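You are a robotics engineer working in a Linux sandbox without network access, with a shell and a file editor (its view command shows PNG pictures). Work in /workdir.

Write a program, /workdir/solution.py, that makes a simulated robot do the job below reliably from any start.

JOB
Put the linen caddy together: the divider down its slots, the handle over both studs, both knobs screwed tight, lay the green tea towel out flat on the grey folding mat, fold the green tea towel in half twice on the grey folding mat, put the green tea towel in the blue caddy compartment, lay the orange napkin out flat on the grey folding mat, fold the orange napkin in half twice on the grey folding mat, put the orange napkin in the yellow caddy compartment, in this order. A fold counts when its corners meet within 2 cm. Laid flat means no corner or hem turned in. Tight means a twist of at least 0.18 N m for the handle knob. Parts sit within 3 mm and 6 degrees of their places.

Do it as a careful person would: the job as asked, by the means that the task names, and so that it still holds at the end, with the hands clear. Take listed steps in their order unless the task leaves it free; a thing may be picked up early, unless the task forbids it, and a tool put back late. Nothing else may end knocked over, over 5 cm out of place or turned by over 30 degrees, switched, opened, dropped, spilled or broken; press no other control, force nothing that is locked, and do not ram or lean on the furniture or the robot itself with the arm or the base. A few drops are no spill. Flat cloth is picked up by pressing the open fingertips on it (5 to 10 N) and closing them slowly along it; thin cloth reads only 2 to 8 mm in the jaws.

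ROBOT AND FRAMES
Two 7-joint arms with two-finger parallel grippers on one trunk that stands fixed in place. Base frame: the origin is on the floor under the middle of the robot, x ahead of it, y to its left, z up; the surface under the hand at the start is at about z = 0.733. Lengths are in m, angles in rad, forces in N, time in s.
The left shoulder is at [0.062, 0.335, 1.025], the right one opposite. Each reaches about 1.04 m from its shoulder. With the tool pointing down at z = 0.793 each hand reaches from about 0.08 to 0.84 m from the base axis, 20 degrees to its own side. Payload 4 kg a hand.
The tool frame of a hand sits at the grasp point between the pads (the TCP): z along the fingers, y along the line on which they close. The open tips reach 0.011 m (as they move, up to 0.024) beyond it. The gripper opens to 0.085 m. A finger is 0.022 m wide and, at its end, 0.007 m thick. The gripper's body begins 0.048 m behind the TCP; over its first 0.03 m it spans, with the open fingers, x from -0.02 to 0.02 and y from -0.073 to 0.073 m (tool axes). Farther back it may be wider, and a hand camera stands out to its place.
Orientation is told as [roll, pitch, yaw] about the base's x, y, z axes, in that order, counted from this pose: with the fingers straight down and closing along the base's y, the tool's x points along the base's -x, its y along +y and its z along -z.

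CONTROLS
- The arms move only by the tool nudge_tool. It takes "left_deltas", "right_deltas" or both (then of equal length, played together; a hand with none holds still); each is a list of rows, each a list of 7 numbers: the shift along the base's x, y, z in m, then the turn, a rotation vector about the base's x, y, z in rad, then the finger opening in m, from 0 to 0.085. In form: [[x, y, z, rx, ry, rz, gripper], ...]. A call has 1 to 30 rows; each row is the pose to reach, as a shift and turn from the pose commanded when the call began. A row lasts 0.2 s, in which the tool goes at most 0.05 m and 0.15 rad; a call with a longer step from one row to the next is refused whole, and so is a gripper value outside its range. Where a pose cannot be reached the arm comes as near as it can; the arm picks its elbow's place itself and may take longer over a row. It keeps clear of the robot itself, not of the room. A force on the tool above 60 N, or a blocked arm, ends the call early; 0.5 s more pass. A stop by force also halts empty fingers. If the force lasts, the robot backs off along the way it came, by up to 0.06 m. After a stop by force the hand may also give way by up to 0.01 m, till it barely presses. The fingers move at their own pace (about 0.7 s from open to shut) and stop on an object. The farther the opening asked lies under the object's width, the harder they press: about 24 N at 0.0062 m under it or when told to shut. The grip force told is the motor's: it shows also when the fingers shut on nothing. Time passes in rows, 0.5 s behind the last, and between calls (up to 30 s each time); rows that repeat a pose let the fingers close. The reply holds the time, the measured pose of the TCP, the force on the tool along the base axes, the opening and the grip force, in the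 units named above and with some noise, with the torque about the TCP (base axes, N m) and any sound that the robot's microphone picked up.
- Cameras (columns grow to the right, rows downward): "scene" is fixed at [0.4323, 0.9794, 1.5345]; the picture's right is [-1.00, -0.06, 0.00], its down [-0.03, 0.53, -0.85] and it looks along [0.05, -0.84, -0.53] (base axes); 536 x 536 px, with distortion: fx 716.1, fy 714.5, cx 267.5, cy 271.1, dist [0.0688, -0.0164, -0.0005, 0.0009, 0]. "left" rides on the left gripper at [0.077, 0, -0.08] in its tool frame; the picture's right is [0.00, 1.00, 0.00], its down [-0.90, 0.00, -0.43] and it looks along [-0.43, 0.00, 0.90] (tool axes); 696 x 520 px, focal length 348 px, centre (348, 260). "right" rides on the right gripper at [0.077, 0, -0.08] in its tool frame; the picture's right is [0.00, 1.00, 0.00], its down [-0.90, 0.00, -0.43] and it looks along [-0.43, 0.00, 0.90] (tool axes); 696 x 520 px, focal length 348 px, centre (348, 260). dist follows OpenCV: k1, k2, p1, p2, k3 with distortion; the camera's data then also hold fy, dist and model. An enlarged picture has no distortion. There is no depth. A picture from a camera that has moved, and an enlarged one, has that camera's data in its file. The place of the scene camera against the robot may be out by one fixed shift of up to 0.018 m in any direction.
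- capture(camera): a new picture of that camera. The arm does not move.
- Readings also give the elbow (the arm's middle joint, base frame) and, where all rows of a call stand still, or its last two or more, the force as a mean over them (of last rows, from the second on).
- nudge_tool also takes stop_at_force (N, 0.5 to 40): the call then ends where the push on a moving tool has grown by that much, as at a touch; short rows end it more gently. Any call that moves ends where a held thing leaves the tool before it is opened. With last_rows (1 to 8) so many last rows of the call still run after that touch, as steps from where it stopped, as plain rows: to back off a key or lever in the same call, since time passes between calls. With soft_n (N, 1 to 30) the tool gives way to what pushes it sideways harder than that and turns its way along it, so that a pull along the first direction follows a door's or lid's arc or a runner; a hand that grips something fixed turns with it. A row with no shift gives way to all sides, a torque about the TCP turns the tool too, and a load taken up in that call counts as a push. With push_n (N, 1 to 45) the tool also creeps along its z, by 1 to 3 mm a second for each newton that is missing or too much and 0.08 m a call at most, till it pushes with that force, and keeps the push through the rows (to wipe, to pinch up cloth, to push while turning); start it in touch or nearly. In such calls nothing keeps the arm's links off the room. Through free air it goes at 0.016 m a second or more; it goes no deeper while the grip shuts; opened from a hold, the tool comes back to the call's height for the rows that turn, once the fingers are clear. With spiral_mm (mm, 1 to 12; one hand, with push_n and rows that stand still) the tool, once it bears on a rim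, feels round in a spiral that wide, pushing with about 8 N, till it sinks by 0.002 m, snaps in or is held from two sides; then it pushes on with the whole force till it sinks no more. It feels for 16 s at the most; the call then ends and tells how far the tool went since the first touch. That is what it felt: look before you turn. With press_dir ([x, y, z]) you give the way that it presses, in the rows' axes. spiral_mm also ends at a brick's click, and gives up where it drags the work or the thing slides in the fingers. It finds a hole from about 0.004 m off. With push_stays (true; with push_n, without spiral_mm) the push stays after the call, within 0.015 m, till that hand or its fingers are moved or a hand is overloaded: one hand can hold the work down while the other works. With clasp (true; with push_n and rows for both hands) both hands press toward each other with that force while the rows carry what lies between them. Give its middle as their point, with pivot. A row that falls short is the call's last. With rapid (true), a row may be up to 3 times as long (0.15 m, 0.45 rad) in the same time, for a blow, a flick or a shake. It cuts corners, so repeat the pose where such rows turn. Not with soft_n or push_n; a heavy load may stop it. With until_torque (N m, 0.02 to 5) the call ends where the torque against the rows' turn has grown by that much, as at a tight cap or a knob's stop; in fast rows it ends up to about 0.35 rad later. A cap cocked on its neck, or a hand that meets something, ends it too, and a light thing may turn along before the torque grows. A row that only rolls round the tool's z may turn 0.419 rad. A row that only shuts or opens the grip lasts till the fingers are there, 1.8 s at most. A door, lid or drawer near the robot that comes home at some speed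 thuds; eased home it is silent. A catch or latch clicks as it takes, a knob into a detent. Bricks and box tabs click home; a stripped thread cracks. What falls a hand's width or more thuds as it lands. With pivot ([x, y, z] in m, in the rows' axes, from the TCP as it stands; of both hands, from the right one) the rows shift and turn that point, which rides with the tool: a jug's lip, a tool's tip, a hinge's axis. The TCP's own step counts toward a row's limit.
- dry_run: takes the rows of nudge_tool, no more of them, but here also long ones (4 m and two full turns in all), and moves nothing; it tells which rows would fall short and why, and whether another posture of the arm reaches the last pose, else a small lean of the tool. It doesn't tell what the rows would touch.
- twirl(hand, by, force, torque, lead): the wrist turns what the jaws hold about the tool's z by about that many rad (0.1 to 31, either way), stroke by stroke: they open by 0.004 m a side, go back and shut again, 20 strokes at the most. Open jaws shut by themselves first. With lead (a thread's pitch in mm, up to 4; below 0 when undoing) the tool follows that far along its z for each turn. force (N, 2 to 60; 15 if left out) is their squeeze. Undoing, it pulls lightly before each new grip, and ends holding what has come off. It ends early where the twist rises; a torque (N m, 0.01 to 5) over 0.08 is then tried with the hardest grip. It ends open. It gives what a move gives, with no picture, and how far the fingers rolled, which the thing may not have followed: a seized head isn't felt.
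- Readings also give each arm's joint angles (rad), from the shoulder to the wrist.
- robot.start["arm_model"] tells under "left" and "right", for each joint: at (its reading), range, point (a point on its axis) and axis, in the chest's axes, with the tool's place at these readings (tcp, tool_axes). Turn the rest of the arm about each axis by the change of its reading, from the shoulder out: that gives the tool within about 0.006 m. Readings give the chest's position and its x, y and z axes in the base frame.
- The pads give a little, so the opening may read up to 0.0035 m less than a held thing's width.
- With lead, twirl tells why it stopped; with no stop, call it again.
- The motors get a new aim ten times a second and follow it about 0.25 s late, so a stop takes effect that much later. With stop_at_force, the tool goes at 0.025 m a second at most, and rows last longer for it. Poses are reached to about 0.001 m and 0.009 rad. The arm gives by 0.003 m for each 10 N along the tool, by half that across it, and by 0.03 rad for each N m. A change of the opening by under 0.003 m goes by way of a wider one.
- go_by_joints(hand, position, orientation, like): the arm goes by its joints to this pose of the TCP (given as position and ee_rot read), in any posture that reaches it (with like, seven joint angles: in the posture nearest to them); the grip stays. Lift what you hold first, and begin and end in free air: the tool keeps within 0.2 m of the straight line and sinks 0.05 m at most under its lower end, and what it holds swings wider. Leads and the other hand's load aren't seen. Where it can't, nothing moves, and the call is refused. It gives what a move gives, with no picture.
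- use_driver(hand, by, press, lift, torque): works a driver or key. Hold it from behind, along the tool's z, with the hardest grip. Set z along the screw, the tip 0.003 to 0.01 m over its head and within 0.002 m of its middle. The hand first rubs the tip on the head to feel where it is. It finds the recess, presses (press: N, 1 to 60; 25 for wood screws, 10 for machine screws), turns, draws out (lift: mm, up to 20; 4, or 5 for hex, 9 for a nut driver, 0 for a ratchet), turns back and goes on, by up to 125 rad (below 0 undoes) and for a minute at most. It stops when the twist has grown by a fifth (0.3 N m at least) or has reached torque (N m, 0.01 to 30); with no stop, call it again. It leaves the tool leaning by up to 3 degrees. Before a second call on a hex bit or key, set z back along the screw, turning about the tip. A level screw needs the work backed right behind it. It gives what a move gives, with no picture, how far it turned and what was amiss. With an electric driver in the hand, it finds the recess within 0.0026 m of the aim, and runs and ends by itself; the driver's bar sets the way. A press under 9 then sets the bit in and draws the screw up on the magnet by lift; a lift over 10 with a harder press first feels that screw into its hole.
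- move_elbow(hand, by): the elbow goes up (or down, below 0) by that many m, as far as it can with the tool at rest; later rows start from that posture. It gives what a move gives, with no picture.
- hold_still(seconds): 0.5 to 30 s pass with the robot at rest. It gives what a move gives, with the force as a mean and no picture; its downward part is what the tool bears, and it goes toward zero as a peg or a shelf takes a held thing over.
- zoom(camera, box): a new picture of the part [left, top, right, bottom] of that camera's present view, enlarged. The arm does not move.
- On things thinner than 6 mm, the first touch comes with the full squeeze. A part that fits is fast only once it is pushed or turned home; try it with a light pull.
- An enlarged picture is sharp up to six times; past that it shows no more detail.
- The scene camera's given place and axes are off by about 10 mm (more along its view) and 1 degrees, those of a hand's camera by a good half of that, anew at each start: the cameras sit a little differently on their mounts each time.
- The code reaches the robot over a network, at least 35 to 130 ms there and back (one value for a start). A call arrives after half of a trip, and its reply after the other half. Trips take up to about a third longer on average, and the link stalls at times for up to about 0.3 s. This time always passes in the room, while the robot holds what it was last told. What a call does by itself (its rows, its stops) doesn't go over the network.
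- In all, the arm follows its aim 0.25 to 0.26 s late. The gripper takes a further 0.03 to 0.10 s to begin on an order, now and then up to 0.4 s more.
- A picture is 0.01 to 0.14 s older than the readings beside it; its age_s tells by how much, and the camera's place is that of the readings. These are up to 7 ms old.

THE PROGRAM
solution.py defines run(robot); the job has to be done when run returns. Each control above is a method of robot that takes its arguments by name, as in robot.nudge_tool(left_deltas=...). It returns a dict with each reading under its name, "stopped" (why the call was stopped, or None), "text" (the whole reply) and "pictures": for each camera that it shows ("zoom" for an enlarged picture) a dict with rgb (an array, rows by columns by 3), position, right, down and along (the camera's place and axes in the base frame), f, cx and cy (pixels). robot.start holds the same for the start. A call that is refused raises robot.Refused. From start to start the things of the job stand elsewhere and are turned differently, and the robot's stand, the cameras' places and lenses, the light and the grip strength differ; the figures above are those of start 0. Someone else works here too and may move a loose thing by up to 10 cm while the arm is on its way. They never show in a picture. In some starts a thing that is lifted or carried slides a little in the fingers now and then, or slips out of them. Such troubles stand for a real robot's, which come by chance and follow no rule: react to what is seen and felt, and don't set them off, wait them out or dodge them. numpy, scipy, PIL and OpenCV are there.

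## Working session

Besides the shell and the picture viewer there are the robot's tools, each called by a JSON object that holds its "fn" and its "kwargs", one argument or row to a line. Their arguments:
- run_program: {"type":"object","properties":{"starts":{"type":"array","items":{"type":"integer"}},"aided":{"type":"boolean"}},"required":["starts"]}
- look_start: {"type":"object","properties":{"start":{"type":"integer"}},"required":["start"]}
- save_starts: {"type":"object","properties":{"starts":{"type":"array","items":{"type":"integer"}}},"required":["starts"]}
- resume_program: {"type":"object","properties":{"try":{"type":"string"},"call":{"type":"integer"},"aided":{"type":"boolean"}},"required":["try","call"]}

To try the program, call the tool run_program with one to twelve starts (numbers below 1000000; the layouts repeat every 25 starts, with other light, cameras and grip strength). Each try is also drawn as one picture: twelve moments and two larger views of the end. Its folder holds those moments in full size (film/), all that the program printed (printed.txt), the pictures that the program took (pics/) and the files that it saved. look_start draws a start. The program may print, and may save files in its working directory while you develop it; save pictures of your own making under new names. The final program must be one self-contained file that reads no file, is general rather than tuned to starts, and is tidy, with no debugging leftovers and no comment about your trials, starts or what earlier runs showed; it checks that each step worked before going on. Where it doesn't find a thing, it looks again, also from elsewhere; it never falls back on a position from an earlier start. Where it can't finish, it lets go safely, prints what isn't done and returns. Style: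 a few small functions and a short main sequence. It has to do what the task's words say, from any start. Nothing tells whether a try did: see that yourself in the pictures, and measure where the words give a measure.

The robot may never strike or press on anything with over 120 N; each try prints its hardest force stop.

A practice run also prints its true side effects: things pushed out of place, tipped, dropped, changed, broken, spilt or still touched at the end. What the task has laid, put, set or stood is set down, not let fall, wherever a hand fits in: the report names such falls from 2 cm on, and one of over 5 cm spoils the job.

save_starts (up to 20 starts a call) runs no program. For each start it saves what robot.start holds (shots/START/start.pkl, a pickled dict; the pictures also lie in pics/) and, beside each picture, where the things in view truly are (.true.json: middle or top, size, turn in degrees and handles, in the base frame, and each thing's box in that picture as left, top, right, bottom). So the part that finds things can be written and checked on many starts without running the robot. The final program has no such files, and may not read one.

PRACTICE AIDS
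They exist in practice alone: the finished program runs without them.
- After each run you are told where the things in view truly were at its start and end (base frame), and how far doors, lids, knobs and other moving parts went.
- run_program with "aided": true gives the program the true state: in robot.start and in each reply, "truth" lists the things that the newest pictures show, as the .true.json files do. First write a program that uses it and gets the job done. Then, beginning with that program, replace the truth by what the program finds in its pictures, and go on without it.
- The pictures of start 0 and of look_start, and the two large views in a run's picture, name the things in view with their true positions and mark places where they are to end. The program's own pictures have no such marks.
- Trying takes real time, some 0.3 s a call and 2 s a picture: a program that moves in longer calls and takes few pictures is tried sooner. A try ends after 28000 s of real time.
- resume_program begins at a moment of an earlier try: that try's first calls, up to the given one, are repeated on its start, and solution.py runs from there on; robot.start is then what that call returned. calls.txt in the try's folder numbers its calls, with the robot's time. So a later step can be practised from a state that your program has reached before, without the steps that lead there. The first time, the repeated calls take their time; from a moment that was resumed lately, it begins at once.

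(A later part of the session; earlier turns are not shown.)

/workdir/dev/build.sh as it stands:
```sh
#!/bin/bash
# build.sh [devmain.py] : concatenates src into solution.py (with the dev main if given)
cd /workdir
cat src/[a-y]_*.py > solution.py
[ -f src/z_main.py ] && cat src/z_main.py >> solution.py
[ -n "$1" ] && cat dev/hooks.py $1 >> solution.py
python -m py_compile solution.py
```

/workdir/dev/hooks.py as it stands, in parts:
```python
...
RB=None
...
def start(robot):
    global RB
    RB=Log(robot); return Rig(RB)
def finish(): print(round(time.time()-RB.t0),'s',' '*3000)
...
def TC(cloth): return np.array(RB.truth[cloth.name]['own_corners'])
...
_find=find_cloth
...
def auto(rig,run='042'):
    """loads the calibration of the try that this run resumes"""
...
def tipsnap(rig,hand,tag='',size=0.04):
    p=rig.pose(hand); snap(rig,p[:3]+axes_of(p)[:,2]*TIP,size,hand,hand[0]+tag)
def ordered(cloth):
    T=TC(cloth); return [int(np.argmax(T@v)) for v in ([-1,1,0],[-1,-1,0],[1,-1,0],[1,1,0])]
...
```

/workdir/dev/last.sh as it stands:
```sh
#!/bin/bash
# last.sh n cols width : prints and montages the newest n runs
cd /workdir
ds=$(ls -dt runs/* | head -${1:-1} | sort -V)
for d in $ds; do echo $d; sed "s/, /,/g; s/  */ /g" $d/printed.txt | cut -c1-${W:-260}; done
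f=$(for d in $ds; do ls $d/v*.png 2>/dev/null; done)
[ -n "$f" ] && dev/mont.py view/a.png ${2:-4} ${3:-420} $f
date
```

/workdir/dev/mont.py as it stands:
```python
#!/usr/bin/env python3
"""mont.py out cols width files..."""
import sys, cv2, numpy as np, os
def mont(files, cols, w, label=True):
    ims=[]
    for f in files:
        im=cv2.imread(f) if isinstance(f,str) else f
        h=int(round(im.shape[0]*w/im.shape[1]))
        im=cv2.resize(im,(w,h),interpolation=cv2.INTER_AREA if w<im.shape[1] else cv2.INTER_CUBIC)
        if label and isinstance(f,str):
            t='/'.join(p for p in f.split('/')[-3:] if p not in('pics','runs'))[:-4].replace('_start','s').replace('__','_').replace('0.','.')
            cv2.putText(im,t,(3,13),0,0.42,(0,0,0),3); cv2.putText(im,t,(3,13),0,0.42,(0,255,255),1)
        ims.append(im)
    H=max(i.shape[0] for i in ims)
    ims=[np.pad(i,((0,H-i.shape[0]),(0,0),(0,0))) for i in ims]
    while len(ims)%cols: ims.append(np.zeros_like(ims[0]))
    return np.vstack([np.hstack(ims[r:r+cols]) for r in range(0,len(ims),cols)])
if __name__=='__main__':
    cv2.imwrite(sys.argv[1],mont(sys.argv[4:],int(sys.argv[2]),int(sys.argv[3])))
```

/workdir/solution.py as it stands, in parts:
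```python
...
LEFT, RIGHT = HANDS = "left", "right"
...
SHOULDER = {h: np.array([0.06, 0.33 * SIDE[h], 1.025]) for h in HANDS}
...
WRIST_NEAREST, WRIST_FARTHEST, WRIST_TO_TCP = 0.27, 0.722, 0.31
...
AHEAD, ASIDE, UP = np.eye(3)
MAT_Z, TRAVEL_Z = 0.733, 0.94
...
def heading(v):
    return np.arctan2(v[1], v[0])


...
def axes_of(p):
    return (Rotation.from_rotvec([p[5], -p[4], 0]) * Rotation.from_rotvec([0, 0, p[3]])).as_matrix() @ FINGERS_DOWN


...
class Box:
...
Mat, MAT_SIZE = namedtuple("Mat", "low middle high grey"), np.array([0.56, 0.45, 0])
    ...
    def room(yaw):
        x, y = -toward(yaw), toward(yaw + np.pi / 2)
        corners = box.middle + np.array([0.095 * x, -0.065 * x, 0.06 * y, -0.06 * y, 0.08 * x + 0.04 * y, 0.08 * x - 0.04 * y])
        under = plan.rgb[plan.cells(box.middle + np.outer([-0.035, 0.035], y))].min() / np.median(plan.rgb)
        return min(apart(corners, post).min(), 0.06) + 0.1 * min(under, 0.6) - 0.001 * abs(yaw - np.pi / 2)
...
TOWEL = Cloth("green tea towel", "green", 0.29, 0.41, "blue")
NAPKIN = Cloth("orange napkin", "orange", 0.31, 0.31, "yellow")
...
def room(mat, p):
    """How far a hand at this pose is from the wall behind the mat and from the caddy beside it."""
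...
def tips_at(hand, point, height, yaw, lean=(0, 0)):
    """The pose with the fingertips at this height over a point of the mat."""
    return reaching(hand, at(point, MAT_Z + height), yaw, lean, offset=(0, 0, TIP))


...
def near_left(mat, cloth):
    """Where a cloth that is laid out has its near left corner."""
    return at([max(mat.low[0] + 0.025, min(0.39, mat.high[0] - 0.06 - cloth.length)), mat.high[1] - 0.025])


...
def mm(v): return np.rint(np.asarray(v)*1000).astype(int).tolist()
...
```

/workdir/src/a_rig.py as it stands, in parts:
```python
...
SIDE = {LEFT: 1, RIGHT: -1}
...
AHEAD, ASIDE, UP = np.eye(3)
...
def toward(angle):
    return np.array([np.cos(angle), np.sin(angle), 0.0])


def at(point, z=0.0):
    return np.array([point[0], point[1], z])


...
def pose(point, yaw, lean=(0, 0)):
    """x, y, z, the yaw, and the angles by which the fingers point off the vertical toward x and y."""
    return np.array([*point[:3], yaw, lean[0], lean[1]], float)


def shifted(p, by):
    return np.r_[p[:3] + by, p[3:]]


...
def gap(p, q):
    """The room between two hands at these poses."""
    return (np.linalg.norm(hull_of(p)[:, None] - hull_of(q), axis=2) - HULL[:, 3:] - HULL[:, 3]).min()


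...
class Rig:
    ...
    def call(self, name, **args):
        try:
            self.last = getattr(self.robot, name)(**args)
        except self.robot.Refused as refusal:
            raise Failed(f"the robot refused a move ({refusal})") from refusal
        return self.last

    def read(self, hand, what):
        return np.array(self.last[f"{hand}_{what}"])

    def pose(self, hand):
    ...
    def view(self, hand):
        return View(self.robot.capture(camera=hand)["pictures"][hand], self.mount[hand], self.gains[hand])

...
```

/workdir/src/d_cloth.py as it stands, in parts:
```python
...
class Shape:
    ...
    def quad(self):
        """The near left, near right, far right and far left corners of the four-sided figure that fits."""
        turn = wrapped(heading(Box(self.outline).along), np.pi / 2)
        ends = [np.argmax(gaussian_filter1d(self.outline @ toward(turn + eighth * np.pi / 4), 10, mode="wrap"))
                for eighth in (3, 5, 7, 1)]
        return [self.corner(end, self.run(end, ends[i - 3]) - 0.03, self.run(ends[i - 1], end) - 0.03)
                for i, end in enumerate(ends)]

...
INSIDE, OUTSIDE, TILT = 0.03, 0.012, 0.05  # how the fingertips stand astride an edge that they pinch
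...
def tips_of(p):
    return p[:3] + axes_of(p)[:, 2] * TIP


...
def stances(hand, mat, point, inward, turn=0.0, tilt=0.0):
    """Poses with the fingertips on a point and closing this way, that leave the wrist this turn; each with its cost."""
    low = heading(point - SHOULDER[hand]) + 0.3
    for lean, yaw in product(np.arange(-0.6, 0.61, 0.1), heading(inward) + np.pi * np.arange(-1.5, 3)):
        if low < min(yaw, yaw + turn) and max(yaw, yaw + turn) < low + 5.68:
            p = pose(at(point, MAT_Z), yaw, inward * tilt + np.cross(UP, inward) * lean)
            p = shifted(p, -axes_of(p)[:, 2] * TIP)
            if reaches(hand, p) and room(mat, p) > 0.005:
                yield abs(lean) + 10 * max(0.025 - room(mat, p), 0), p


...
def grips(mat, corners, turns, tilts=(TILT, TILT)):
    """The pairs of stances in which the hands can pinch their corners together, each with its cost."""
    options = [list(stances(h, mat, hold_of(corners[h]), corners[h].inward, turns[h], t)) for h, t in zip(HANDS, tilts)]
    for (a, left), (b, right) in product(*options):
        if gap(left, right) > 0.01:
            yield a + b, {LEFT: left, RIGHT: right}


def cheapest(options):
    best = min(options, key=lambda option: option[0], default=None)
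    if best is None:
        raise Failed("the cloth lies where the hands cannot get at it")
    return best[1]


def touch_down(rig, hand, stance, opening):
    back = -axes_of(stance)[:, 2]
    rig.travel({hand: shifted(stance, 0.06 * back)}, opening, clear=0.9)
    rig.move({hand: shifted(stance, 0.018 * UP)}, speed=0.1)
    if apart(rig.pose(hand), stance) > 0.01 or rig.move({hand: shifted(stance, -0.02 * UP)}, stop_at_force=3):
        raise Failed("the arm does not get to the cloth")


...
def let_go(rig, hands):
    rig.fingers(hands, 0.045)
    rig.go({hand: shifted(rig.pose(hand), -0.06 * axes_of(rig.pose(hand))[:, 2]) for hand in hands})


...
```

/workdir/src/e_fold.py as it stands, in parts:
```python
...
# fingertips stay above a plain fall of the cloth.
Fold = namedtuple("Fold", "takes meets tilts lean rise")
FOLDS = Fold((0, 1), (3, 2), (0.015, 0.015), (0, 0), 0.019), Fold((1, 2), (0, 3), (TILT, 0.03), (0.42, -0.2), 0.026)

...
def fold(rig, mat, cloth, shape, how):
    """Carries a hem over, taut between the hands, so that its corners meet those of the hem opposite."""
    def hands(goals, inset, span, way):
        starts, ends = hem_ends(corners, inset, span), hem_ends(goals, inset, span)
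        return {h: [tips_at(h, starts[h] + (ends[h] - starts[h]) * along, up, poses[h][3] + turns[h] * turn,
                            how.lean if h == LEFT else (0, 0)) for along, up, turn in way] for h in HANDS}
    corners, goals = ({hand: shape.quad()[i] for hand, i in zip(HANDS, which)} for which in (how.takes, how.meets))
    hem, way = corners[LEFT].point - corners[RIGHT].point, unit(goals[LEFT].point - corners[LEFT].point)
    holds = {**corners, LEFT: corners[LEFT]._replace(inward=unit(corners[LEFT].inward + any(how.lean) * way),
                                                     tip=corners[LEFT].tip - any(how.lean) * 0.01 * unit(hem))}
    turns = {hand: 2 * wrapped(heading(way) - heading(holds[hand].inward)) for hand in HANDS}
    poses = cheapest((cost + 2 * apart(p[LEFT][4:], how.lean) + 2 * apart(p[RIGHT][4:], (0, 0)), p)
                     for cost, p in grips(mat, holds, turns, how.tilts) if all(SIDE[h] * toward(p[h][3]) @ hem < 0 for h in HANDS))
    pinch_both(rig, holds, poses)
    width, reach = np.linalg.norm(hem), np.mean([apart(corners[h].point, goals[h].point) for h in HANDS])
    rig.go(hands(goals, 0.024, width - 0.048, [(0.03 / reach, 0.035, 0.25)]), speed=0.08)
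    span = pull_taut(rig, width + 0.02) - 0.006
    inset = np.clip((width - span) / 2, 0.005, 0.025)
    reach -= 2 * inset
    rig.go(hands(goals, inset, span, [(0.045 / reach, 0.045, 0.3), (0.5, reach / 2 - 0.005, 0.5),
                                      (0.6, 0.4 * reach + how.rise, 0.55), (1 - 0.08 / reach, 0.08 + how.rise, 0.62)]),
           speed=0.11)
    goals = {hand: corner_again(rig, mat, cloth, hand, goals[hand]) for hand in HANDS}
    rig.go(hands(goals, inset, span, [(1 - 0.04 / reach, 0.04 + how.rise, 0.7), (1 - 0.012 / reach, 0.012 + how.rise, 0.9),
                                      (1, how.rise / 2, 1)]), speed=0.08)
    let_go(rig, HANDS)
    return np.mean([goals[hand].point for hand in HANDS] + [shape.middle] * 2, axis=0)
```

{"fn": "resume_program", "kwargs": {
  "try": "042_start11",
  "call": 205,
  "aided": true
}}

```text
start 11: the program ran to its end; ended at 452 s after 3 calls; force stops 0; side effects: none; picture: runs/063_start11/film.png
truly, at the start (base frame, m): caddy divider middle [0.327, -0.205, 0.761], turned 87.0 degrees; caddy handle middle [0.584, -0.222, 0.741], turned 6.0 degrees; handle knob middle [0.362, -0.456, 0.744], turned 138.0 degrees; handle knob middle [0.505, -0.376, 0.744], turned 36.0 degrees; green tea towel middle [0.294, 0.027, 0.747], its own corners [[0.287, 0.116, 0.731], [0.251, 0.057, 0.733], [0.389, -0.057, 0.734], [0.313, 0.005, 0.781]], 26% lying open; grey folding mat top [0.5, -0.285, 0.733], turned -90.0 degrees; blue caddy compartment top [0.378, -0.645, 0.736], turned -90.0 degrees; orange napkin middle [0.58, 0.085, 0.746], its own corners [[0.623, 0.095, 0.732], [0.668, 0.046, 0.734], [0.582, -0.029, 0.731], [0.518, 0.2, 0.732]], 31% lying open; yellow caddy compartment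 top [0.621, -0.645, 0.736], turned -90.0 degrees; linen caddy middle [0.49, -0.645, 0.805], turned -90.0 degrees; fountain tower middle [0.44, 0.278, 0.797], turned -90.0 degrees; fountain auger middle [0.535, 0.297, 0.819], turned -90.0 degrees; small tier middle [0.325, 0.293, 0.743], turned -90.0 degrees
truly, at the end (base frame, m): caddy divider middle [0.51, -0.646, 0.764], turned 90.0 degrees; caddy handle middle [0.51, -0.645, 0.858], turned 90.0 degrees; handle knob middle [0.51, -0.762, 0.883], turned 138.0 degrees; handle knob middle [0.51, -0.528, 0.883], turned 36.0 degrees; green tea towel middle [0.511, -0.227, 0.735], its own corners [[0.715, -0.082, 0.737], [0.714, -0.369, 0.747], [0.303, -0.369, 0.734], [0.31, -0.079, 0.735]], 98% lying open; grey folding mat top [0.5, -0.285, 0.733], turned -90.0 degrees; blue caddy compartment top [0.378, -0.644, 0.736], turned -90.0 degrees; orange napkin middle [0.58, 0.084, 0.745], its own corners [[0.625, 0.094, 0.731], [0.668, 0.046, 0.732], [0.583, -0.028, 0.731], [0.517, 0.2, 0.732]], 31% lying open; yellow caddy compartment top [0.621, -0.645, 0.736], turned -90.0 degrees; fountain base middle [0.44, 0.533, 0.772], turned -90.0 degrees; fountain tower middle [0.44, 0.278, 0.797], turned -90.0 degrees; fountain crown middle [0.3, 0.398, 0.742], turned -90.0 degrees; tier spacer middle [0.29, 0.492, 0.738], turned -90.0 degrees; medium tier middle [0.425, 0.383, 0.743], turned -90.0 degrees; fountain auger middle [0.535, 0.297, 0.819], turned -90.0 degrees; tier spacer middle [0.29, 0.572, 0.738], turned -90.0 degrees
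```

{"fn": "resume_program", "kwargs": {
  "try": "042_start11",
  "call": 329,
  "aided": true
}}

```text
start 11: the program ran to its end; ended at 737 s after 3 calls; force stops 0; side effects: none; picture: runs/064_start11/film.png
truly, at the start (base frame, m): caddy divider middle [0.327, -0.205, 0.761], turned 87.0 degrees; caddy handle middle [0.584, -0.222, 0.741], turned 6.0 degrees; handle knob middle [0.362, -0.456, 0.744], turned 138.0 degrees; handle knob middle [0.505, -0.376, 0.744], turned 36.0 degrees; green tea towel middle [0.294, 0.027, 0.747], its own corners [[0.287, 0.116, 0.731], [0.251, 0.057, 0.733], [0.389, -0.057, 0.734], [0.313, 0.005, 0.781]], 26% lying open; grey folding mat top [0.5, -0.285, 0.733], turned -90.0 degrees; blue caddy compartment top [0.378, -0.645, 0.736], turned -90.0 degrees; orange napkin middle [0.58, 0.085, 0.746], its own corners [[0.623, 0.095, 0.732], [0.668, 0.046, 0.734], [0.582, -0.029, 0.731], [0.518, 0.2, 0.732]], 31% lying open; yellow caddy compartment top [0.621, -0.645, 0.736], turned -90.0 degrees; linen caddy middle [0.49, -0.645, 0.805], turned -90.0 degrees; fountain tower middle [0.44, 0.278, 0.797], turned -90.0 degrees; fountain auger middle [0.535, 0.297, 0.819], turned -90.0 degrees; small tier middle [0.325, 0.293, 0.743], turned -90.0 degrees
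truly, at the end (base frame, m): caddy divider middle [0.51, -0.646, 0.764], turned 90.0 degrees; caddy handle middle [0.51, -0.645, 0.858], turned 90.0 degrees; handle knob middle [0.51, -0.762, 0.883], turned 138.0 degrees; handle knob middle [0.51, -0.528, 0.883], turned 36.0 degrees; green tea towel middle [0.363, -0.644, 0.747], its own corners [[0.303, -0.749, 0.737], [0.275, -0.54, 0.75], [0.256, -0.543, 0.771], [0.269, -0.743, 0.751]], 32% lying open; grey folding mat top [0.5, -0.285, 0.733], turned -90.0 degrees; blue caddy compartment top [0.378, -0.644, 0.736], turned -90.0 degrees; orange napkin middle [0.535, -0.236, 0.734], its own corners [[0.69, -0.09, 0.74], [0.381, -0.077, 0.734], [0.378, -0.39, 0.734], [0.687, -0.39, 0.741]], 98% lying open; yellow caddy compartment top [0.621, -0.645, 0.736], turned -90.0 degrees; fountain base middle [0.44, 0.533, 0.772], turned -90.0 degrees; fountain tower middle [0.44, 0.278, 0.797], turned -90.0 degrees; fountain crown middle [0.3, 0.398, 0.742], turned -90.0 degrees; tier spacer middle [0.29, 0.492, 0.738], turned -90.0 degrees; medium tier middle [0.425, 0.383, 0.743], turned -90.0 degrees; fountain auger middle [0.535, 0.297, 0.819], turned -90.0 degrees; tier spacer middle [0.29, 0.572, 0.738], turned -90.0 degrees
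```

```bash
cd /workdir && W=300 dev/last.sh 2 6 300
```

```text
runs/063_start11
042_start11
seen [[4,8],[-2,5],[-2,1],[-1,0]]
Traceback (most recent call last):
 File "solution.py",line 1086,in run
 T0=TC(cloth)[o]; near=fold(rig,mat,cloth,shape,how); print()
 ~~~~^^^^^^^^^^^^^^^^^^^^^^^^^
 File "solution.py",line 935,in fold
 poses = cheapest((cost + 2 * apart(p[LEFT][4:],how.lean) + 2 * apart(p[RIGHT][4:],(0,0)),p)
 File "solution.py",line 734,in cheapest
 raise Failed("the cloth lies where the hands cannot get at it")
<run_path>.Failed: the cloth lies where the hands cannot get at it
2 s 
runs/064_start11
042_start11
seen [[1,5],[2,4],[-3,0],[3,-10]]
Traceback (most recent call last):
 File "solution.py",line 1086,in run
 T0=TC(cloth)[o]; near=fold(rig,mat,cloth,shape,how); print()
 ~~~~^^^^^^^^^^^^^^^^^^^^^^^^^
 File "solution.py",line 935,in fold
 poses = cheapest((cost + 2 * apart(p[LEFT][4:],how.lean) + 2 * apart(p[RIGHT][4:],(0,0)),p)
 File "solution.py",line 734,in cheapest
 raise Failed("the cloth lies where the hands cannot get at it")
<run_path>.Failed: the cloth lies where the hands cannot get at it
2 s 
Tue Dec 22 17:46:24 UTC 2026
```

View /workdir/view/a.png

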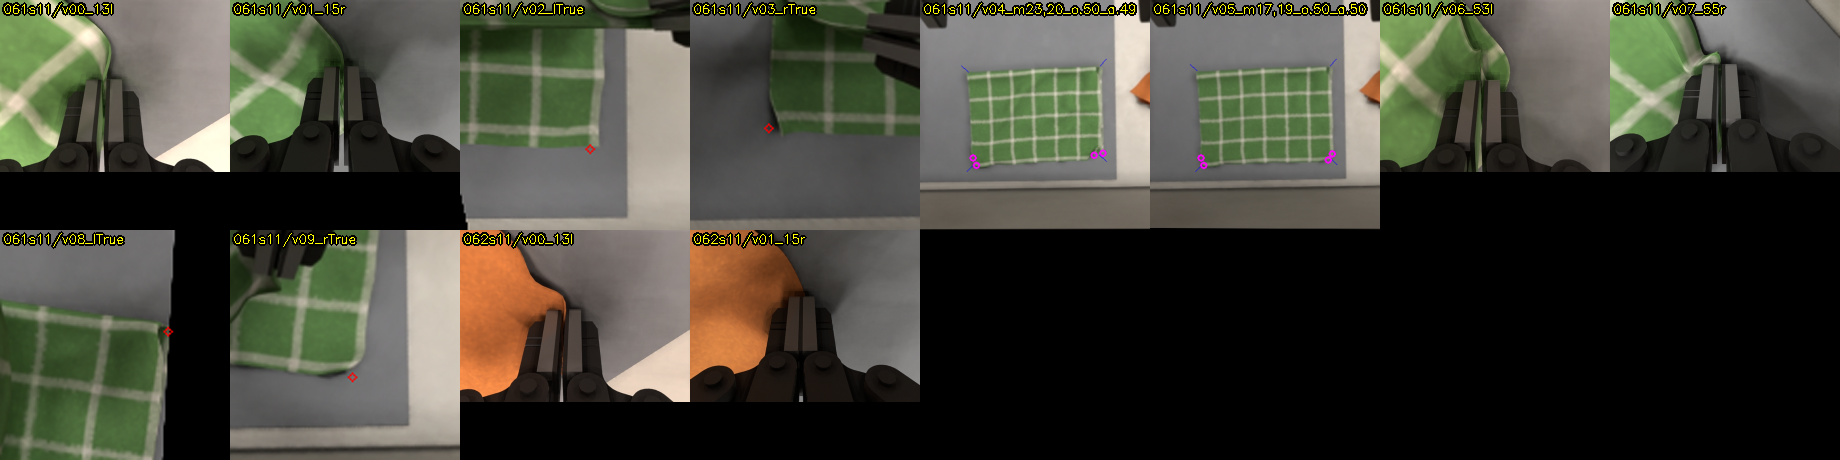

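```bash
cd /workdir && cat > dev/t_geo.py <<'E'
import sys; sys.path.insert(0,'/workdir')
from solution import *
np.set_printoptions(precision=2,suppress=True,linewidth=200)
def margin(h,p):
    low=heading(p[:3]-WRIST_TO_TCP*axes_of(p)[:,2]-SHOULDER[h]); return min(p[3]-low,low+2*np.pi-p[3])
for cx,cy in((.5,-.185),(.5,-.285),(.55,-.285),(.55,-.185),(.65,-.185)):
  mid=np.array([cx,cy,MAT_Z]); mat=Mat(mid-MAT_SIZE/2,mid,mid+MAT_SIZE/2,0)
  for cloth in(TOWEL,NAPKIN):
    nl=near_left(mat,cloth)-0.01*ASIDE; L,W=cloth.length,cloth.width; e=0.021
    P=lambda x,y:nl+[x,-y,0]
    for name,(a,b,ya,ta,la),(c,d,yb,tb),D in(('1in',(P(e,e),P(L-e,e),.785,1.57,(0,0)),(P(e,W-e),P(L-e,W-e),2.36,-1.57),L),('1out',(P(e,e),P(L-e,e),3.93,1.57,(0,0)),(P(e,W-e),P(L-e,W-e),2.36,-1.57),L),
        ('2',(P(L/2+e,W-e),P(L/2+e,e),-.39,.78,(.42,-.2)),(P(L-e,W-e),P(L-e,e),3.93,-1.57),W)):
        way=[(0,0,0),(.15,.04,.3),(.5,D/2-.026,.5),(.7,.1,.62),(.86,.06,.7),(.96,.035,.9),(1,.01,1)]
        A=[tips_at(LEFT,a+(b-a)*s,u,ya+ta*t,la) for s,u,t in way]; B=[tips_at(RIGHT,c+(d-c)*s,u,yb+tb*t) for s,u,t in way]
        print(cx,cy,cloth.colour[0],name,'gap',mm(min(map(gap,A,B))),'room',mm([min(room(mat,p) for p in X) for X in(A,B)]),'yaw',np.array([min(margin(h,p) for p in X) for h,X in zip(HANDS,(A,B))]),'leanL',A[0][4:],A[-1][4:],'R',B[0][4:],B[-1][4:])
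E
python dev/t_geo.py
```

```text
0.5 -0.185 g 1in gap 62 room [20, 38] yaw [1.69 0.69] leanL [ 0. -0.] [ 0.02 -0.01] R [0. 0.] [0. 0.]
0.5 -0.185 g 1out gap 80 room [41, 38] yaw [0.29 0.69] leanL [ 0. -0.] [ 0.02 -0.01] R [0. 0.] [0. 0.]
0.5 -0.185 g 2 gap 64 room [96, 11] yaw [0.61 1.9 ] leanL [ 0.42 -0.2 ] [ 0.42 -0.2 ] R [0. 0.] [0. 0.]
0.5 -0.185 o 1in gap 82 room [37, 31] yaw [1.56 0.72] leanL [ 0. -0.] [ 0. -0.] R [0. 0.] [0. 0.]
0.5 -0.185 o 1out gap 100 room [58, 31] yaw [0.27 0.72] leanL [ 0. -0.] [ 0. -0.] R [0. 0.] [0. 0.]
0.5 -0.185 o 2 gap 16 room [74, 31] yaw [0.59 1.89] leanL [ 0.42 -0.2 ] [ 0.42 -0.2 ] R [0. 0.] [0. 0.]
0.5 -0.285 g 1in gap 62 room [44, 38] yaw [1.81 0.84] leanL [ 0. -0.] [ 0.15 -0.1 ] R [ 0. -0.] [ 0. -0.]
0.5 -0.285 g 1out gap 80 room [61, 38] yaw [0.17 0.84] leanL [ 0. -0.] [ 0.15 -0.1 ] R [ 0. -0.] [ 0. -0.]
0.5 -0.285 g 2 gap 64 room [96, 11] yaw [0.68 2.04] leanL [ 0.42 -0.2 ] [ 0.42 -0.2 ] R [ 0. -0.] [0. 0.]
0.5 -0.285 o 1in gap 82 room [57, 31] yaw [1.69 0.88] leanL [ 0. -0.] [ 0.11 -0.08] R [ 0. -0.] [ 0. -0.]
0.5 -0.285 o 1out gap 100 room [76, 31] yaw [0.16 0.88] leanL [ 0. -0.] [ 0.11 -0.08] R [ 0. -0.] [ 0. -0.]
0.5 -0.285 o 2 gap 16 room [80, 31] yaw [0.66 2.03] leanL [ 0.48 -0.28] [ 0.42 -0.2 ] R [ 0. -0.] [0. 0.]
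0.55 -0.285 g 1in gap 62 room [66, 38] yaw [1.73 0.84] leanL [ 0. -0.] [ 0.27 -0.17] R [ 0. -0.] [ 0. -0.]
0.55 -0.285 g 1out gap 80 room [81, 38] yaw [0.21 0.84] leanL [ 0. -0.] [ 0.27 -0.17] R [ 0. -0.] [ 0. -0.]
0.55 -0.285 g 2 gap 62 room [101, 11] yaw [0.63 2.06] leanL [ 0.47 -0.26] [ 0.42 -0.2 ] R [ 0. -0.] [0.02 0.01]
0.55 -0.285 o 1in gap 82 room [107, 47] yaw [1.69 0.88] leanL [ 0. -0.] [ 0.11 -0.08] R [ 0. -0.] [ 0. -0.]
0.55 -0.285 o 1out gap 100 room [126, 47] yaw [0.16 0.88] leanL [ 0. -0.] [ 0.11 -0.08] R [ 0. -0.] [ 0. -0.]
0.55 -0.285 o 2 gap 16 room [89, 81] yaw [0.66 2.03] leanL [ 0.48 -0.28] [ 0.42 -0.2 ] R [ 0. -0.] [0. 0.]
0.55 -0.185 g 1in gap 62 room [43, 38] yaw [1.61 0.69] leanL [ 0. -0.] [ 0.14 -0.07] R [0. 0.] [0. 0.]
0.55 -0.185 g 1out gap 80 room [60, 38] yaw [0.32 0.69] leanL [ 0. -0.] [ 0.14 -0.07] R [0. 0.] [0. 0.]
0.55 -0.185 g 2 gap 50 room [96, 12] yaw [0.54 1.93] leanL [ 0.42 -0.2 ] [ 0.42 -0.2 ] R [0. 0.] [0.11 0.05]
0.55 -0.185 o 1in gap 82 room [87, 47] yaw [1.56 0.72] leanL [ 0. -0.] [ 0. -0.] R [0. 0.] [0. 0.]
0.55 -0.185 o 1out gap 100 room [108, 47] yaw [0.27 0.72] leanL [ 0. -0.] [ 0. -0.] R [0. 0.] [0. 0.]
0.55 -0.185 o 2 gap 16 room [82, 81] yaw [0.59 1.89] leanL [ 0.42 -0.2 ] [ 0.42 -0.2 ] R [0. 0.] [0. 0.]
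0.65 -0.185 g 1in gap 62 room [125, 58] yaw [1.56 0.7 ] leanL [ 0. -0.] [ 0.23 -0.11] R [0. 0.] [0.04 0.  ]
0.65 -0.185 g 1out gap 80 room [140, 58] yaw [0.34 0.7 ] leanL [ 0. -0.] [ 0.23 -0.11] R [0. 0.] [0.04 0.  ]
0.65 -0.185 g 2 gap 39 room [114, 86] yaw [0.5  1.95] leanL [ 0.42 -0.2 ] [ 0.42 -0.2 ] R [0.02 0.  ] [0.2  0.09]
0.65 -0.185 o 1in gap 82 room [182, 36] yaw [1.56 0.72] leanL [ 0. -0.] [ 0. -0.] R [0. 0.] [0. 0.]
0.65 -0.185 o 1out gap 100 room [203, 36] yaw [0.28 0.72] leanL [ 0. -0.] [ 0. -0.] R [0. 0.] [0. 0.]
0.65 -0.185 o 2 gap 16 room [95, 47] yaw [0.58 1.89] leanL [ 0.42 -0.2 ] [ 0.42 -0.2 ] R [0. 0.] [0. 0.]
```

```bash
cd /workdir && python - <<'E'
s=open('src/e_fold.py').read()
s=s.replace('"takes meets tilts lean rise"','"takes meets yaws tilts lean rise"')
s=s.replace("FOLDS = Fold((0, 1), (3, 2), (0.015, 0.015), (0, 0), 0.019), Fold((1, 2), (0, 3), (TILT, 0.03), (0.42, -0.2), 0.026)","FOLDS = (Fold((0, 1), (3, 2), (0.8, 2.4), (0.015, 0.015), (0, 0), 0.019),\n         Fold((1, 2), (0, 3), (-0.4, 3.9), (TILT, 0.03), (0.42, -0.2), 0.026))")
s=s.replace('''if all(SIDE[h] * toward(p[h][3]) @ hem < 0 for h in HANDS))''','''
                     if np.allclose([p[hand][3] for hand in HANDS], how.yaws, atol=1))''')
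open('src/e_fold.py','w').write(s)
s=open('src/d_cloth.py').read()
s=s.replace("np.arange(-0.6, 0.61, 0.1)","np.arange(-0.7, 0.71, 0.05)").replace("if gap(left, right) > 0.01:","if gap(left, right) > 0.005:")
open('src/d_cloth.py','w').write(s)
E
dev/build.sh dev/m_f.py
```

```text
(no output)
```

{"fn": "resume_program", "kwargs": {
  "try": "042_start11",
  "call": 205,
  "aided": true
}}

```text
start 11: the program ran to its end; ended at 474 s after 16 calls; force stops 0; side effects: green towel is still touched; picture: runs/065_start11/film.png
truly, at the start (base frame, m): caddy divider middle [0.327, -0.205, 0.761], turned 87.0 degrees; caddy handle middle [0.584, -0.222, 0.741], turned 6.0 degrees; handle knob middle [0.362, -0.456, 0.744], turned 138.0 degrees; handle knob middle [0.505, -0.376, 0.744], turned 36.0 degrees; green tea towel middle [0.294, 0.027, 0.747], its own corners [[0.287, 0.116, 0.731], [0.251, 0.057, 0.733], [0.389, -0.057, 0.734], [0.313, 0.005, 0.781]], 26% lying open; grey folding mat top [0.5, -0.285, 0.733], turned -90.0 degrees; blue caddy compartment top [0.378, -0.645, 0.736], turned -90.0 degrees; orange napkin middle [0.58, 0.085, 0.746], its own corners [[0.623, 0.095, 0.732], [0.668, 0.046, 0.734], [0.582, -0.029, 0.731], [0.518, 0.2, 0.732]], 31% lying open; yellow caddy compartment top [0.621, -0.645, 0.736], turned -90.0 degrees; linen caddy middle [0.49, -0.645, 0.805], turned -90.0 degrees; fountain tower middle [0.44, 0.278, 0.797], turned -90.0 degrees; fountain auger middle [0.535, 0.297, 0.819], turned -90.0 degrees; small tier middle [0.325, 0.293, 0.743], turned -90.0 degrees
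truly, at the end (base frame, m): caddy divider middle [0.51, -0.646, 0.764], turned 90.0 degrees; caddy handle middle [0.51, -0.645, 0.858], turned 90.0 degrees; handle knob middle [0.51, -0.762, 0.883], turned 138.0 degrees; handle knob middle [0.51, -0.528, 0.883], turned 36.0 degrees; green tea towel middle [0.511, -0.228, 0.735], its own corners [[0.715, -0.083, 0.736], [0.712, -0.371, 0.747], [0.309, -0.361, 0.747], [0.348, -0.105, 0.752]], 96% lying open; grey folding mat top [0.5, -0.285, 0.733], turned -90.0 degrees; blue caddy compartment top [0.378, -0.644, 0.736], turned -90.0 degrees; orange napkin middle [0.58, 0.084, 0.745], its own corners [[0.625, 0.094, 0.731], [0.668, 0.046, 0.732], [0.583, -0.028, 0.731], [0.517, 0.2, 0.732]], 31% lying open; yellow caddy compartment top [0.621, -0.645, 0.736], turned -90.0 degrees; linen caddy middle [0.49, -0.644, 0.805], turned -90.0 degrees; small tier middle [0.325, 0.293, 0.743], turned -90.0 degrees
```

{"fn": "resume_program", "kwargs": {
  "try": "042_start11",
  "call": 329,
  "aided": true
}}

```text
start 11: the program ran to its end; ended at 872 s after 82 calls; force stops 0; side effects: none; picture: runs/066_start11/film.png
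truly, at the start (base frame, m): caddy divider middle [0.327, -0.205, 0.761], turned 87.0 degrees; caddy handle middle [0.584, -0.222, 0.741], turned 6.0 degrees; handle knob middle [0.362, -0.456, 0.744], turned 138.0 degrees; handle knob middle [0.505, -0.376, 0.744], turned 36.0 degrees; green tea towel middle [0.294, 0.027, 0.747], its own corners [[0.287, 0.116, 0.731], [0.251, 0.057, 0.733], [0.389, -0.057, 0.734], [0.313, 0.005, 0.781]], 26% lying open; grey folding mat top [0.5, -0.285, 0.733], turned -90.0 degrees; blue caddy compartment top [0.378, -0.645, 0.736], turned -90.0 degrees; orange napkin middle [0.58, 0.085, 0.746], its own corners [[0.623, 0.095, 0.732], [0.668, 0.046, 0.734], [0.582, -0.029, 0.731], [0.518, 0.2, 0.732]], 31% lying open; yellow caddy compartment top [0.621, -0.645, 0.736], turned -90.0 degrees; linen caddy middle [0.49, -0.645, 0.805], turned -90.0 degrees; fountain tower middle [0.44, 0.278, 0.797], turned -90.0 degrees; fountain auger middle [0.535, 0.297, 0.819], turned -90.0 degrees; small tier middle [0.325, 0.293, 0.743], turned -90.0 degrees
truly, at the end (base frame, m): caddy divider middle [0.51, -0.646, 0.764], turned 90.0 degrees; caddy handle middle [0.51, -0.645, 0.858], turned 90.0 degrees; handle knob middle [0.51, -0.762, 0.883], turned 138.0 degrees; handle knob middle [0.51, -0.528, 0.883], turned 36.0 degrees; green tea towel middle [0.363, -0.644, 0.747], its own corners [[0.303, -0.749, 0.737], [0.275, -0.54, 0.75], [0.256, -0.543, 0.771], [0.269, -0.743, 0.751]], 32% lying open; grey folding mat top [0.5, -0.285, 0.733], turned -90.0 degrees; blue caddy compartment top [0.378, -0.644, 0.736], turned -90.0 degrees; orange napkin middle [0.625, -0.136, 0.737], its own corners [[0.727, -0.094, 0.734], [0.724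, -0.084, 0.743], [0.719, -0.075, 0.738], [0.554, -0.2, 0.75]], 27% lying open; yellow caddy compartment top [0.621, -0.645, 0.736], turned -90.0 degrees; fountain base middle [0.44, 0.533, 0.772], turned -90.0 degrees; fountain tower middle [0.44, 0.278, 0.797], turned -90.0 degrees; fountain crown middle [0.3, 0.398, 0.742], turned -90.0 degrees; tier spacer middle [0.29, 0.492, 0.738], turned -90.0 degrees; medium tier middle [0.425, 0.383, 0.743], turned -90.0 degrees; fountain auger middle [0.535, 0.297, 0.819], turned -90.0 degrees; small tier middle [0.325, 0.293, 0.743], turned -90.0 degrees
```

```bash
cd /workdir && W=300 dev/last.sh 2 6 300
```

```text
runs/065_start11
042_start11
seen [[4,8],[-2,5],[-2,1],[-1,0]]
r0.5 l2.1 moved [[21,-25],[20,20],[-2,-2],[0,-1]] Traceback (most recent call last):
 File "solution.py",line 1088,in run
 T0=TC(cloth)[o]; near=fold(rig,mat,cloth,shape,how); print()
 ~~~~^^^^^^^^^^^^^^^^^^^^^^^^^
 File "solution.py",line 941,in fold
 rig.go(hands(goals,0.024,width - 0.048,[(0.03 / reach,0.035,0.25)]),speed=0.08)
 ~~~~~~^^^^^^^^^^^^^^^^^^^^^^^^^^^^^^^^^^^^^^^^^^^^^^^^^^^^^^^^^^^^^^^^^^^^^^^^^^^^^^^
 File "solution.py",line 176,in go
 raise Failed(f"a move was cut short ({self.last['stopped']})")
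<run_path>.Failed: a move was cut short (stopped in row 4 (right hand): the held thing left the tool; the commanded pose is now the measured one)
33 s 
runs/066_start11
042_start11
seen [[2,4],[3,3],[-3,1],[4,-11]]
r1.8 l1.3 moved [[20,-27],[18,19],[-5,-3],[-2,-1]] t31 again [27,-12] [0,-4] again [-24,5] [-3,-2] l [[2,-3,-1],[18,-4,-4]] r [[1,1,1],[10,2,-10]] 
|4@31 o51_m19,15 [[-13,7,12],[15,0,2]] botmove [[38,3],[-14,7]] sides [312,159,315,155]
|5@45 o50_m18,16 [[-4,14,11],[16,0,2]] botmove [[36,3],[-15,10]] sides [309,160,312,155]
l1.5 r1.5 moved [[-2,-4],[-22,17],[-12,-2],[-2,-3]] t13 again [155,-31] [138,-47] again [0,-12] [-3,0] l [] r [[17,19,-4],[-5,5,2],[20,11,-14]] 
|10@74 o27 [[-3,10,12],[-11,15,8],[-173,-106,15]] botmove [[2,-6]] sides [164,158,155,163]
|11@82 o27 [[-3,10,9],[-8,19,4],[-173,-106,16]] botmove [[1,-7]] sides [164,157,155,163]
180 s 
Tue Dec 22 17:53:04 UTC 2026
```

View /workdir/view/a.png

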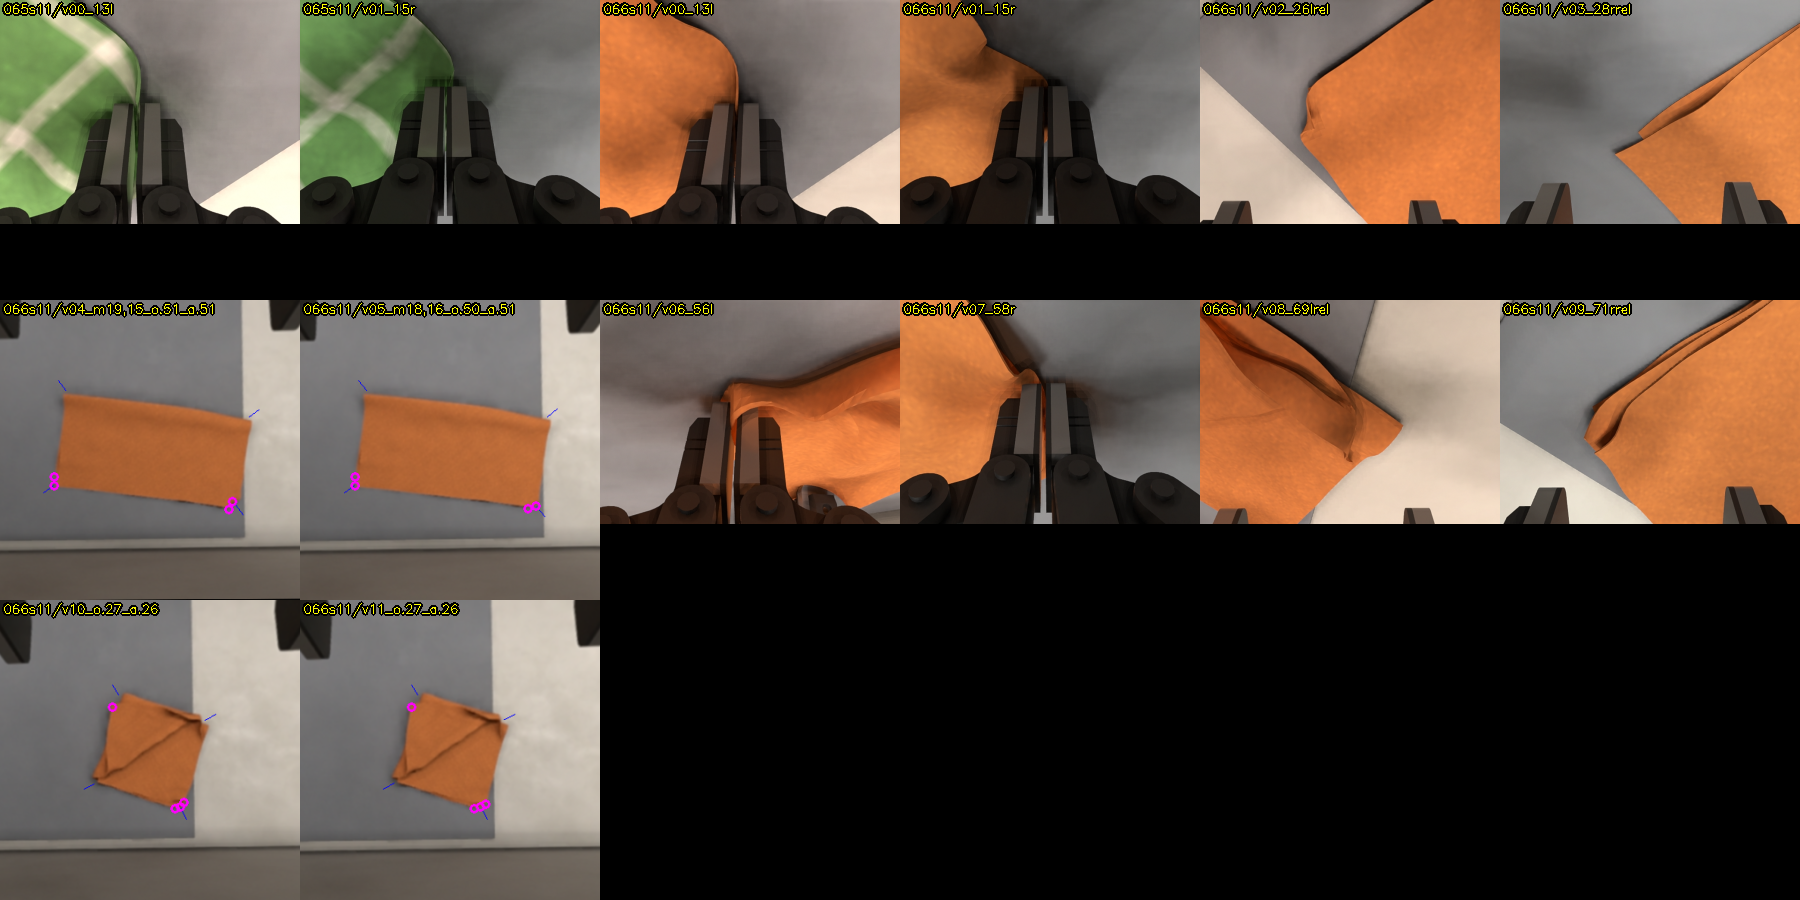

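```bash
cd /workdir && grep -n -B1 "push_n" runs/065_start11/log.txt | cut -c1-220; sed -n '6,7p;16,17p' runs/066_start11/log.txt | cut -c1-420
cat > dev/m_p.py <<'E'
def run(robot):
    rig=start(robot)
    try:
        mat=auto(rig); rig.view(RIGHT)
        cloth=max((TOWEL,NAPKIN),key=lambda c:RB.truth.get(c.name,{}).get('lies_open',0)); o=ordered(cloth)
        shape=_find(rig,mat,cloth,np.array(RB.truth[cloth.name]['centre']))
        for k,ins,out,tilt in ((1,0.03,0.012,0.015),(0,0.03,0.012,-0.01),(3,0.03,0.012,-0.03)):
            c=shape.quad()[k]; T0=TC(cloth)[o[k]]; w=ins+out; print(k,tilt)
            st=cheapest(stances(RIGHT,mat,T0+c.inward*ins,c.inward,0,tilt)); y=axes_of(st)[:,1]; sg=np.sign(y@c.inward)
            touch_down(rig,RIGHT,shifted(st,-c.inward*w/2),w)
            for j in range(7):
                d=c.inward*w/12*(j>0); rig.call('nudge_tool',push_n=7,right_deltas=[[*map(float,d),0.,0.,0.,w*(1-j/6)]]*2)
                p=rig.pose(RIGHT); F=rig.read(RIGHT,'contact_force'); M=rig.read(RIGHT,'moment'); op=rig.read(RIGHT,'opening')
                if j: tipsnap(rig,RIGHT,size=0.035)
                tip=at(tips_of(p),MAT_Z); Mt=M+np.cross(p[:3]-tip,F); T=TC(cloth)[o[k]]
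                print(' w',mm(op),'z%.1f'%((p[2]-MAT_Z)*1000),'tilt%.3f'%(p[4:]@c.inward[:2]),'F%.1f,%.1f'%(F@c.inward,F[2]),'cop',mm(np.cross(UP,Mt)@c.inward/F[2]),'inner',mm((tip-T0)@c.inward+op/2),'tip',mm([(T-T0)@c.inward,T[2]-MAT_Z]))
            rig.grip[RIGHT]=0; let_go(rig,[RIGHT])
    except Exception: traceback.print_exc(file=sys.stdout,limit=-3)
    finish()
E
dev/build.sh dev/m_p.py
```

```text
6-6 t=458.3 (1.6s) nudge_tool {'right_deltas': 1,'stop_at_force': 3} | R p[0.3128,-0.3691,0.7571] r[-0.014,-0.047,2.358] F[-0.7,0.1,0.5] M[0.05,-0.03,-0.03] o0.0418 g0.2 q7=0.065 STOP:stopped in row 1 (right hand): the f
7:7 t=461.1 (4.3s) nudge_tool {'push_n': 7,'right_deltas': 11} | R p[0.3267,-0.3546,0.7586] r[-0.016,-0.047,2.358] F[-2.6,-1.4,8.5] M[-0.05,-0.06,-0.02] o0.0005 g29.7 q7=0.005
--
10-10 t=468.9 (2.7s) nudge_tool {'left_deltas': 1,'stop_at_force': 3} | L p[0.3124,-0.0928,0.7564] r[-0.016,0.005,0.792] F[0.1,-0.5,1.8] M[0.01,0.0,-0.01] o0.0421 g0.1 q7=1.401 STOP:stopped in row 1 (left hand): the forc
11:11 t=471.7 (4.4s) nudge_tool {'push_n': 7,'left_deltas': 11} | L p[0.3268,-0.1081,0.7585] r[-0.012,0.002,0.792] F[-1.2,-0.1,8.1] M[0.0,-0.03,0.0] o0.0022 g30.0 q7=1.398
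6 t=744.0 (1.7s) nudge_tool {'right_deltas': 1,'stop_at_force': 3} | R p[0.3815,-0.3871,0.7558] r[-0.016,0.005,2.349] F[-1.1,-0.2,3.8] M[0.03,-0.04,0.01] o0.0423 g0.9 q7=0.054 STOP:stopped in row 1 (right hand): the force on the tool changed by as much as was asked; the commanded pose now lies on the row's line,as far along as the tool got {'stopped in row 1 (right hand)': "the force on the tool changed by as much as
7 t=746.8 (4.5s) nudge_tool {'push_n': 7,'right_deltas': 11} | R p[0.3963,-0.3726,0.758] r[-0.021,0.005,2.354] F[-0.6,-1.3,6.4] M[-0.03,-0.01,0.01] o0.0018 g29.8 q7=0.0
16 t=759.5 (5.6s) nudge_tool {'left_deltas': 4,'right_deltas': 4} | L p[0.427,-0.1034,0.7846] r[0.012,0.003,1.178] F[-0.5,0.8,0.3] M[0.0,0.0,-0.03] o0.0014 g30.0 q7=1.141 | R p[0.4234,-0.3697,0.7898] r[0.0,0.003,1.965] F[0.6,-0.3,1.0] M[-0.02,-0.03,0.02] o0.0018 g29.4 q7=-0.436
17 t=763.5 (8.7s) nudge_tool {'left_deltas': 22,'right_deltas': 22,'stop_at_force': 1.2} | L p[0.427,-0.0822,0.7868] r[0.012,0.005,1.178] F[1.2,-0.8,0.5] M[-0.02,0.01,-0.04] o0.0014 g30.2 q7=1.164 | R p[0.424,-0.392,0.7904] r[0.0,0.003,1.965] F[0.2,0.5,-0.6] M[0.06,-0.03,0.0] o0.0018 g29.0 q7=-0.386 STOP:stopped in row 17 (left hand): the force on the tool changed by as much as was asked; the commanded pose now lies 
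```

{"fn": "resume_program", "kwargs": {
  "try": "042_start11",
  "call": 205,
  "aided": true
}}

```text
start 11: the program ran to its end; ended at 508 s after 75 calls; force stops 0; side effects: none; picture: runs/067_start11/film.png
truly, at the start (base frame, m): caddy divider middle [0.327, -0.205, 0.761], turned 87.0 degrees; caddy handle middle [0.584, -0.222, 0.741], turned 6.0 degrees; handle knob middle [0.362, -0.456, 0.744], turned 138.0 degrees; handle knob middle [0.505, -0.376, 0.744], turned 36.0 degrees; green tea towel middle [0.294, 0.027, 0.747], its own corners [[0.287, 0.116, 0.731], [0.251, 0.057, 0.733], [0.389, -0.057, 0.734], [0.313, 0.005, 0.781]], 26% lying open; grey folding mat top [0.5, -0.285, 0.733], turned -90.0 degrees; blue caddy compartment top [0.378, -0.645, 0.736], turned -90.0 degrees; orange napkin middle [0.58, 0.085, 0.746], its own corners [[0.623, 0.095, 0.732], [0.668, 0.046, 0.734], [0.582, -0.029, 0.731], [0.518, 0.2, 0.732]], 31% lying open; yellow caddy compartment top [0.621, -0.645, 0.736], turned -90.0 degrees; linen caddy middle [0.49, -0.645, 0.805], turned -90.0 degrees; fountain tower middle [0.44, 0.278, 0.797], turned -90.0 degrees; fountain auger middle [0.535, 0.297, 0.819], turned -90.0 degrees; small tier middle [0.325, 0.293, 0.743], turned -90.0 degrees
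truly, at the end (base frame, m): caddy divider middle [0.51, -0.646, 0.764], turned 90.0 degrees; caddy handle middle [0.51, -0.645, 0.858], turned 90.0 degrees; handle knob middle [0.51, -0.762, 0.883], turned 138.0 degrees; handle knob middle [0.51, -0.528, 0.883], turned 36.0 degrees; green tea towel middle [0.515, -0.225, 0.735], its own corners [[0.715, -0.083, 0.738], [0.718, -0.366, 0.747], [0.31, -0.363, 0.739], [0.325, -0.088, 0.738]], 99% lying open; grey folding mat top [0.5, -0.285, 0.733], turned -90.0 degrees; blue caddy compartment top [0.378, -0.644, 0.736], turned -90.0 degrees; orange napkin middle [0.58, 0.084, 0.745], its own corners [[0.625, 0.094, 0.731], [0.668, 0.046, 0.732], [0.583, -0.028, 0.731], [0.517, 0.2, 0.732]], 31% lying open; yellow caddy compartment top [0.621, -0.645, 0.736], turned -90.0 degrees; fountain base middle [0.44, 0.533, 0.772], turned -90.0 degrees; fountain tower middle [0.44, 0.278, 0.797], turned -90.0 degrees; fountain crown middle [0.3, 0.398, 0.742], turned -90.0 degrees; tier spacer middle [0.29, 0.492, 0.738], turned -90.0 degrees; medium tier middle [0.425, 0.383, 0.743], turned -90.0 degrees; fountain auger middle [0.535, 0.297, 0.819], turned -90.0 degrees; tier spacer middle [0.29, 0.572, 0.738], turned -90.0 degrees
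```

```bash
cd /workdir && W=300 dev/last.sh 1 6 320
```

```text
runs/067_start11
042_start11
1 0.015
 w 42 z23.2 tilt0.021 F-1.1,5.7 cop 26 inner 30 tip [0,2]
 w 36 z23.6 tilt0.021 F-1.6,8.3 cop 2 inner 30 tip [-1,2]
 w 29 z24.4 tilt0.021 F-2.1,9.4 cop 3 inner 30 tip [3,2]
 w 19 z24.9 tilt0.024 F-0.4,5.4 cop 12 inner 29 tip [12,2]
 w 12 z25.3 tilt0.021 F-1.0,8.6 cop 14 inner 29 tip [20,4]
 w 5 z25.5 tilt0.021 F-0.6,8.0 cop 4 inner 29 tip [28,6]
 w 1 z25.5 tilt0.021 F-1.9,6.1 cop 11 inner 31 tip [30,6]
0 -0.01
 w 43 z23.2 tilt-0.007 F0.8,8.4 cop 24 inner 31 tip [-1,3]
 w 36 z24.1 tilt-0.007 F0.1,6.7 cop 17 inner 31 tip [-3,2]
 w 28 z24.4 tilt-0.003 F-0.1,6.9 cop 13 inner 31 tip [4,2]
 w 18 z25.2 tilt-0.007 F0.8,7.9 cop 5 inner 29 tip [12,2]
 w 11 z25.4 tilt-0.012 F0.2,8.3 cop 5 inner 29 tip [18,2]
 w 6 z25.2 tilt-0.010 F-1.6,8.1 cop 4 inner 29 tip [25,2]
 w 2 z25.5 tilt-0.010 F-1.8,7.3 cop 10 inner 31 tip [30,3]
3 -0.03
 w 43 z24.0 tilt-0.030 F0.7,6.6 cop 25 inner 29 tip [-1,6]
 w 36 z24.5 tilt-0.033 F0.3,6.9 cop 19 inner 28 tip [-4,6]
 w 28 z25.2 tilt-0.037 F-0.2,7.1 cop 18 inner 27 tip [1,7]
 w 18 z25.8 tilt-0.037 F-0.2,7.2 cop 10 inner 25 tip [9,8]
 w 12 z25.6 tilt-0.041 F-1.7,7.3 cop 8 inner 26 tip [16,4]
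 w 4 z25.7 tilt-0.038 F-2.2,7.5 cop 8 inner 25 tip [23,4]
 w 2 z25.6 tilt-0.036 F-1.2,7.0 cop 7 inner 27 tip [27,3]
76 s 
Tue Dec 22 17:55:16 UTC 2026
```

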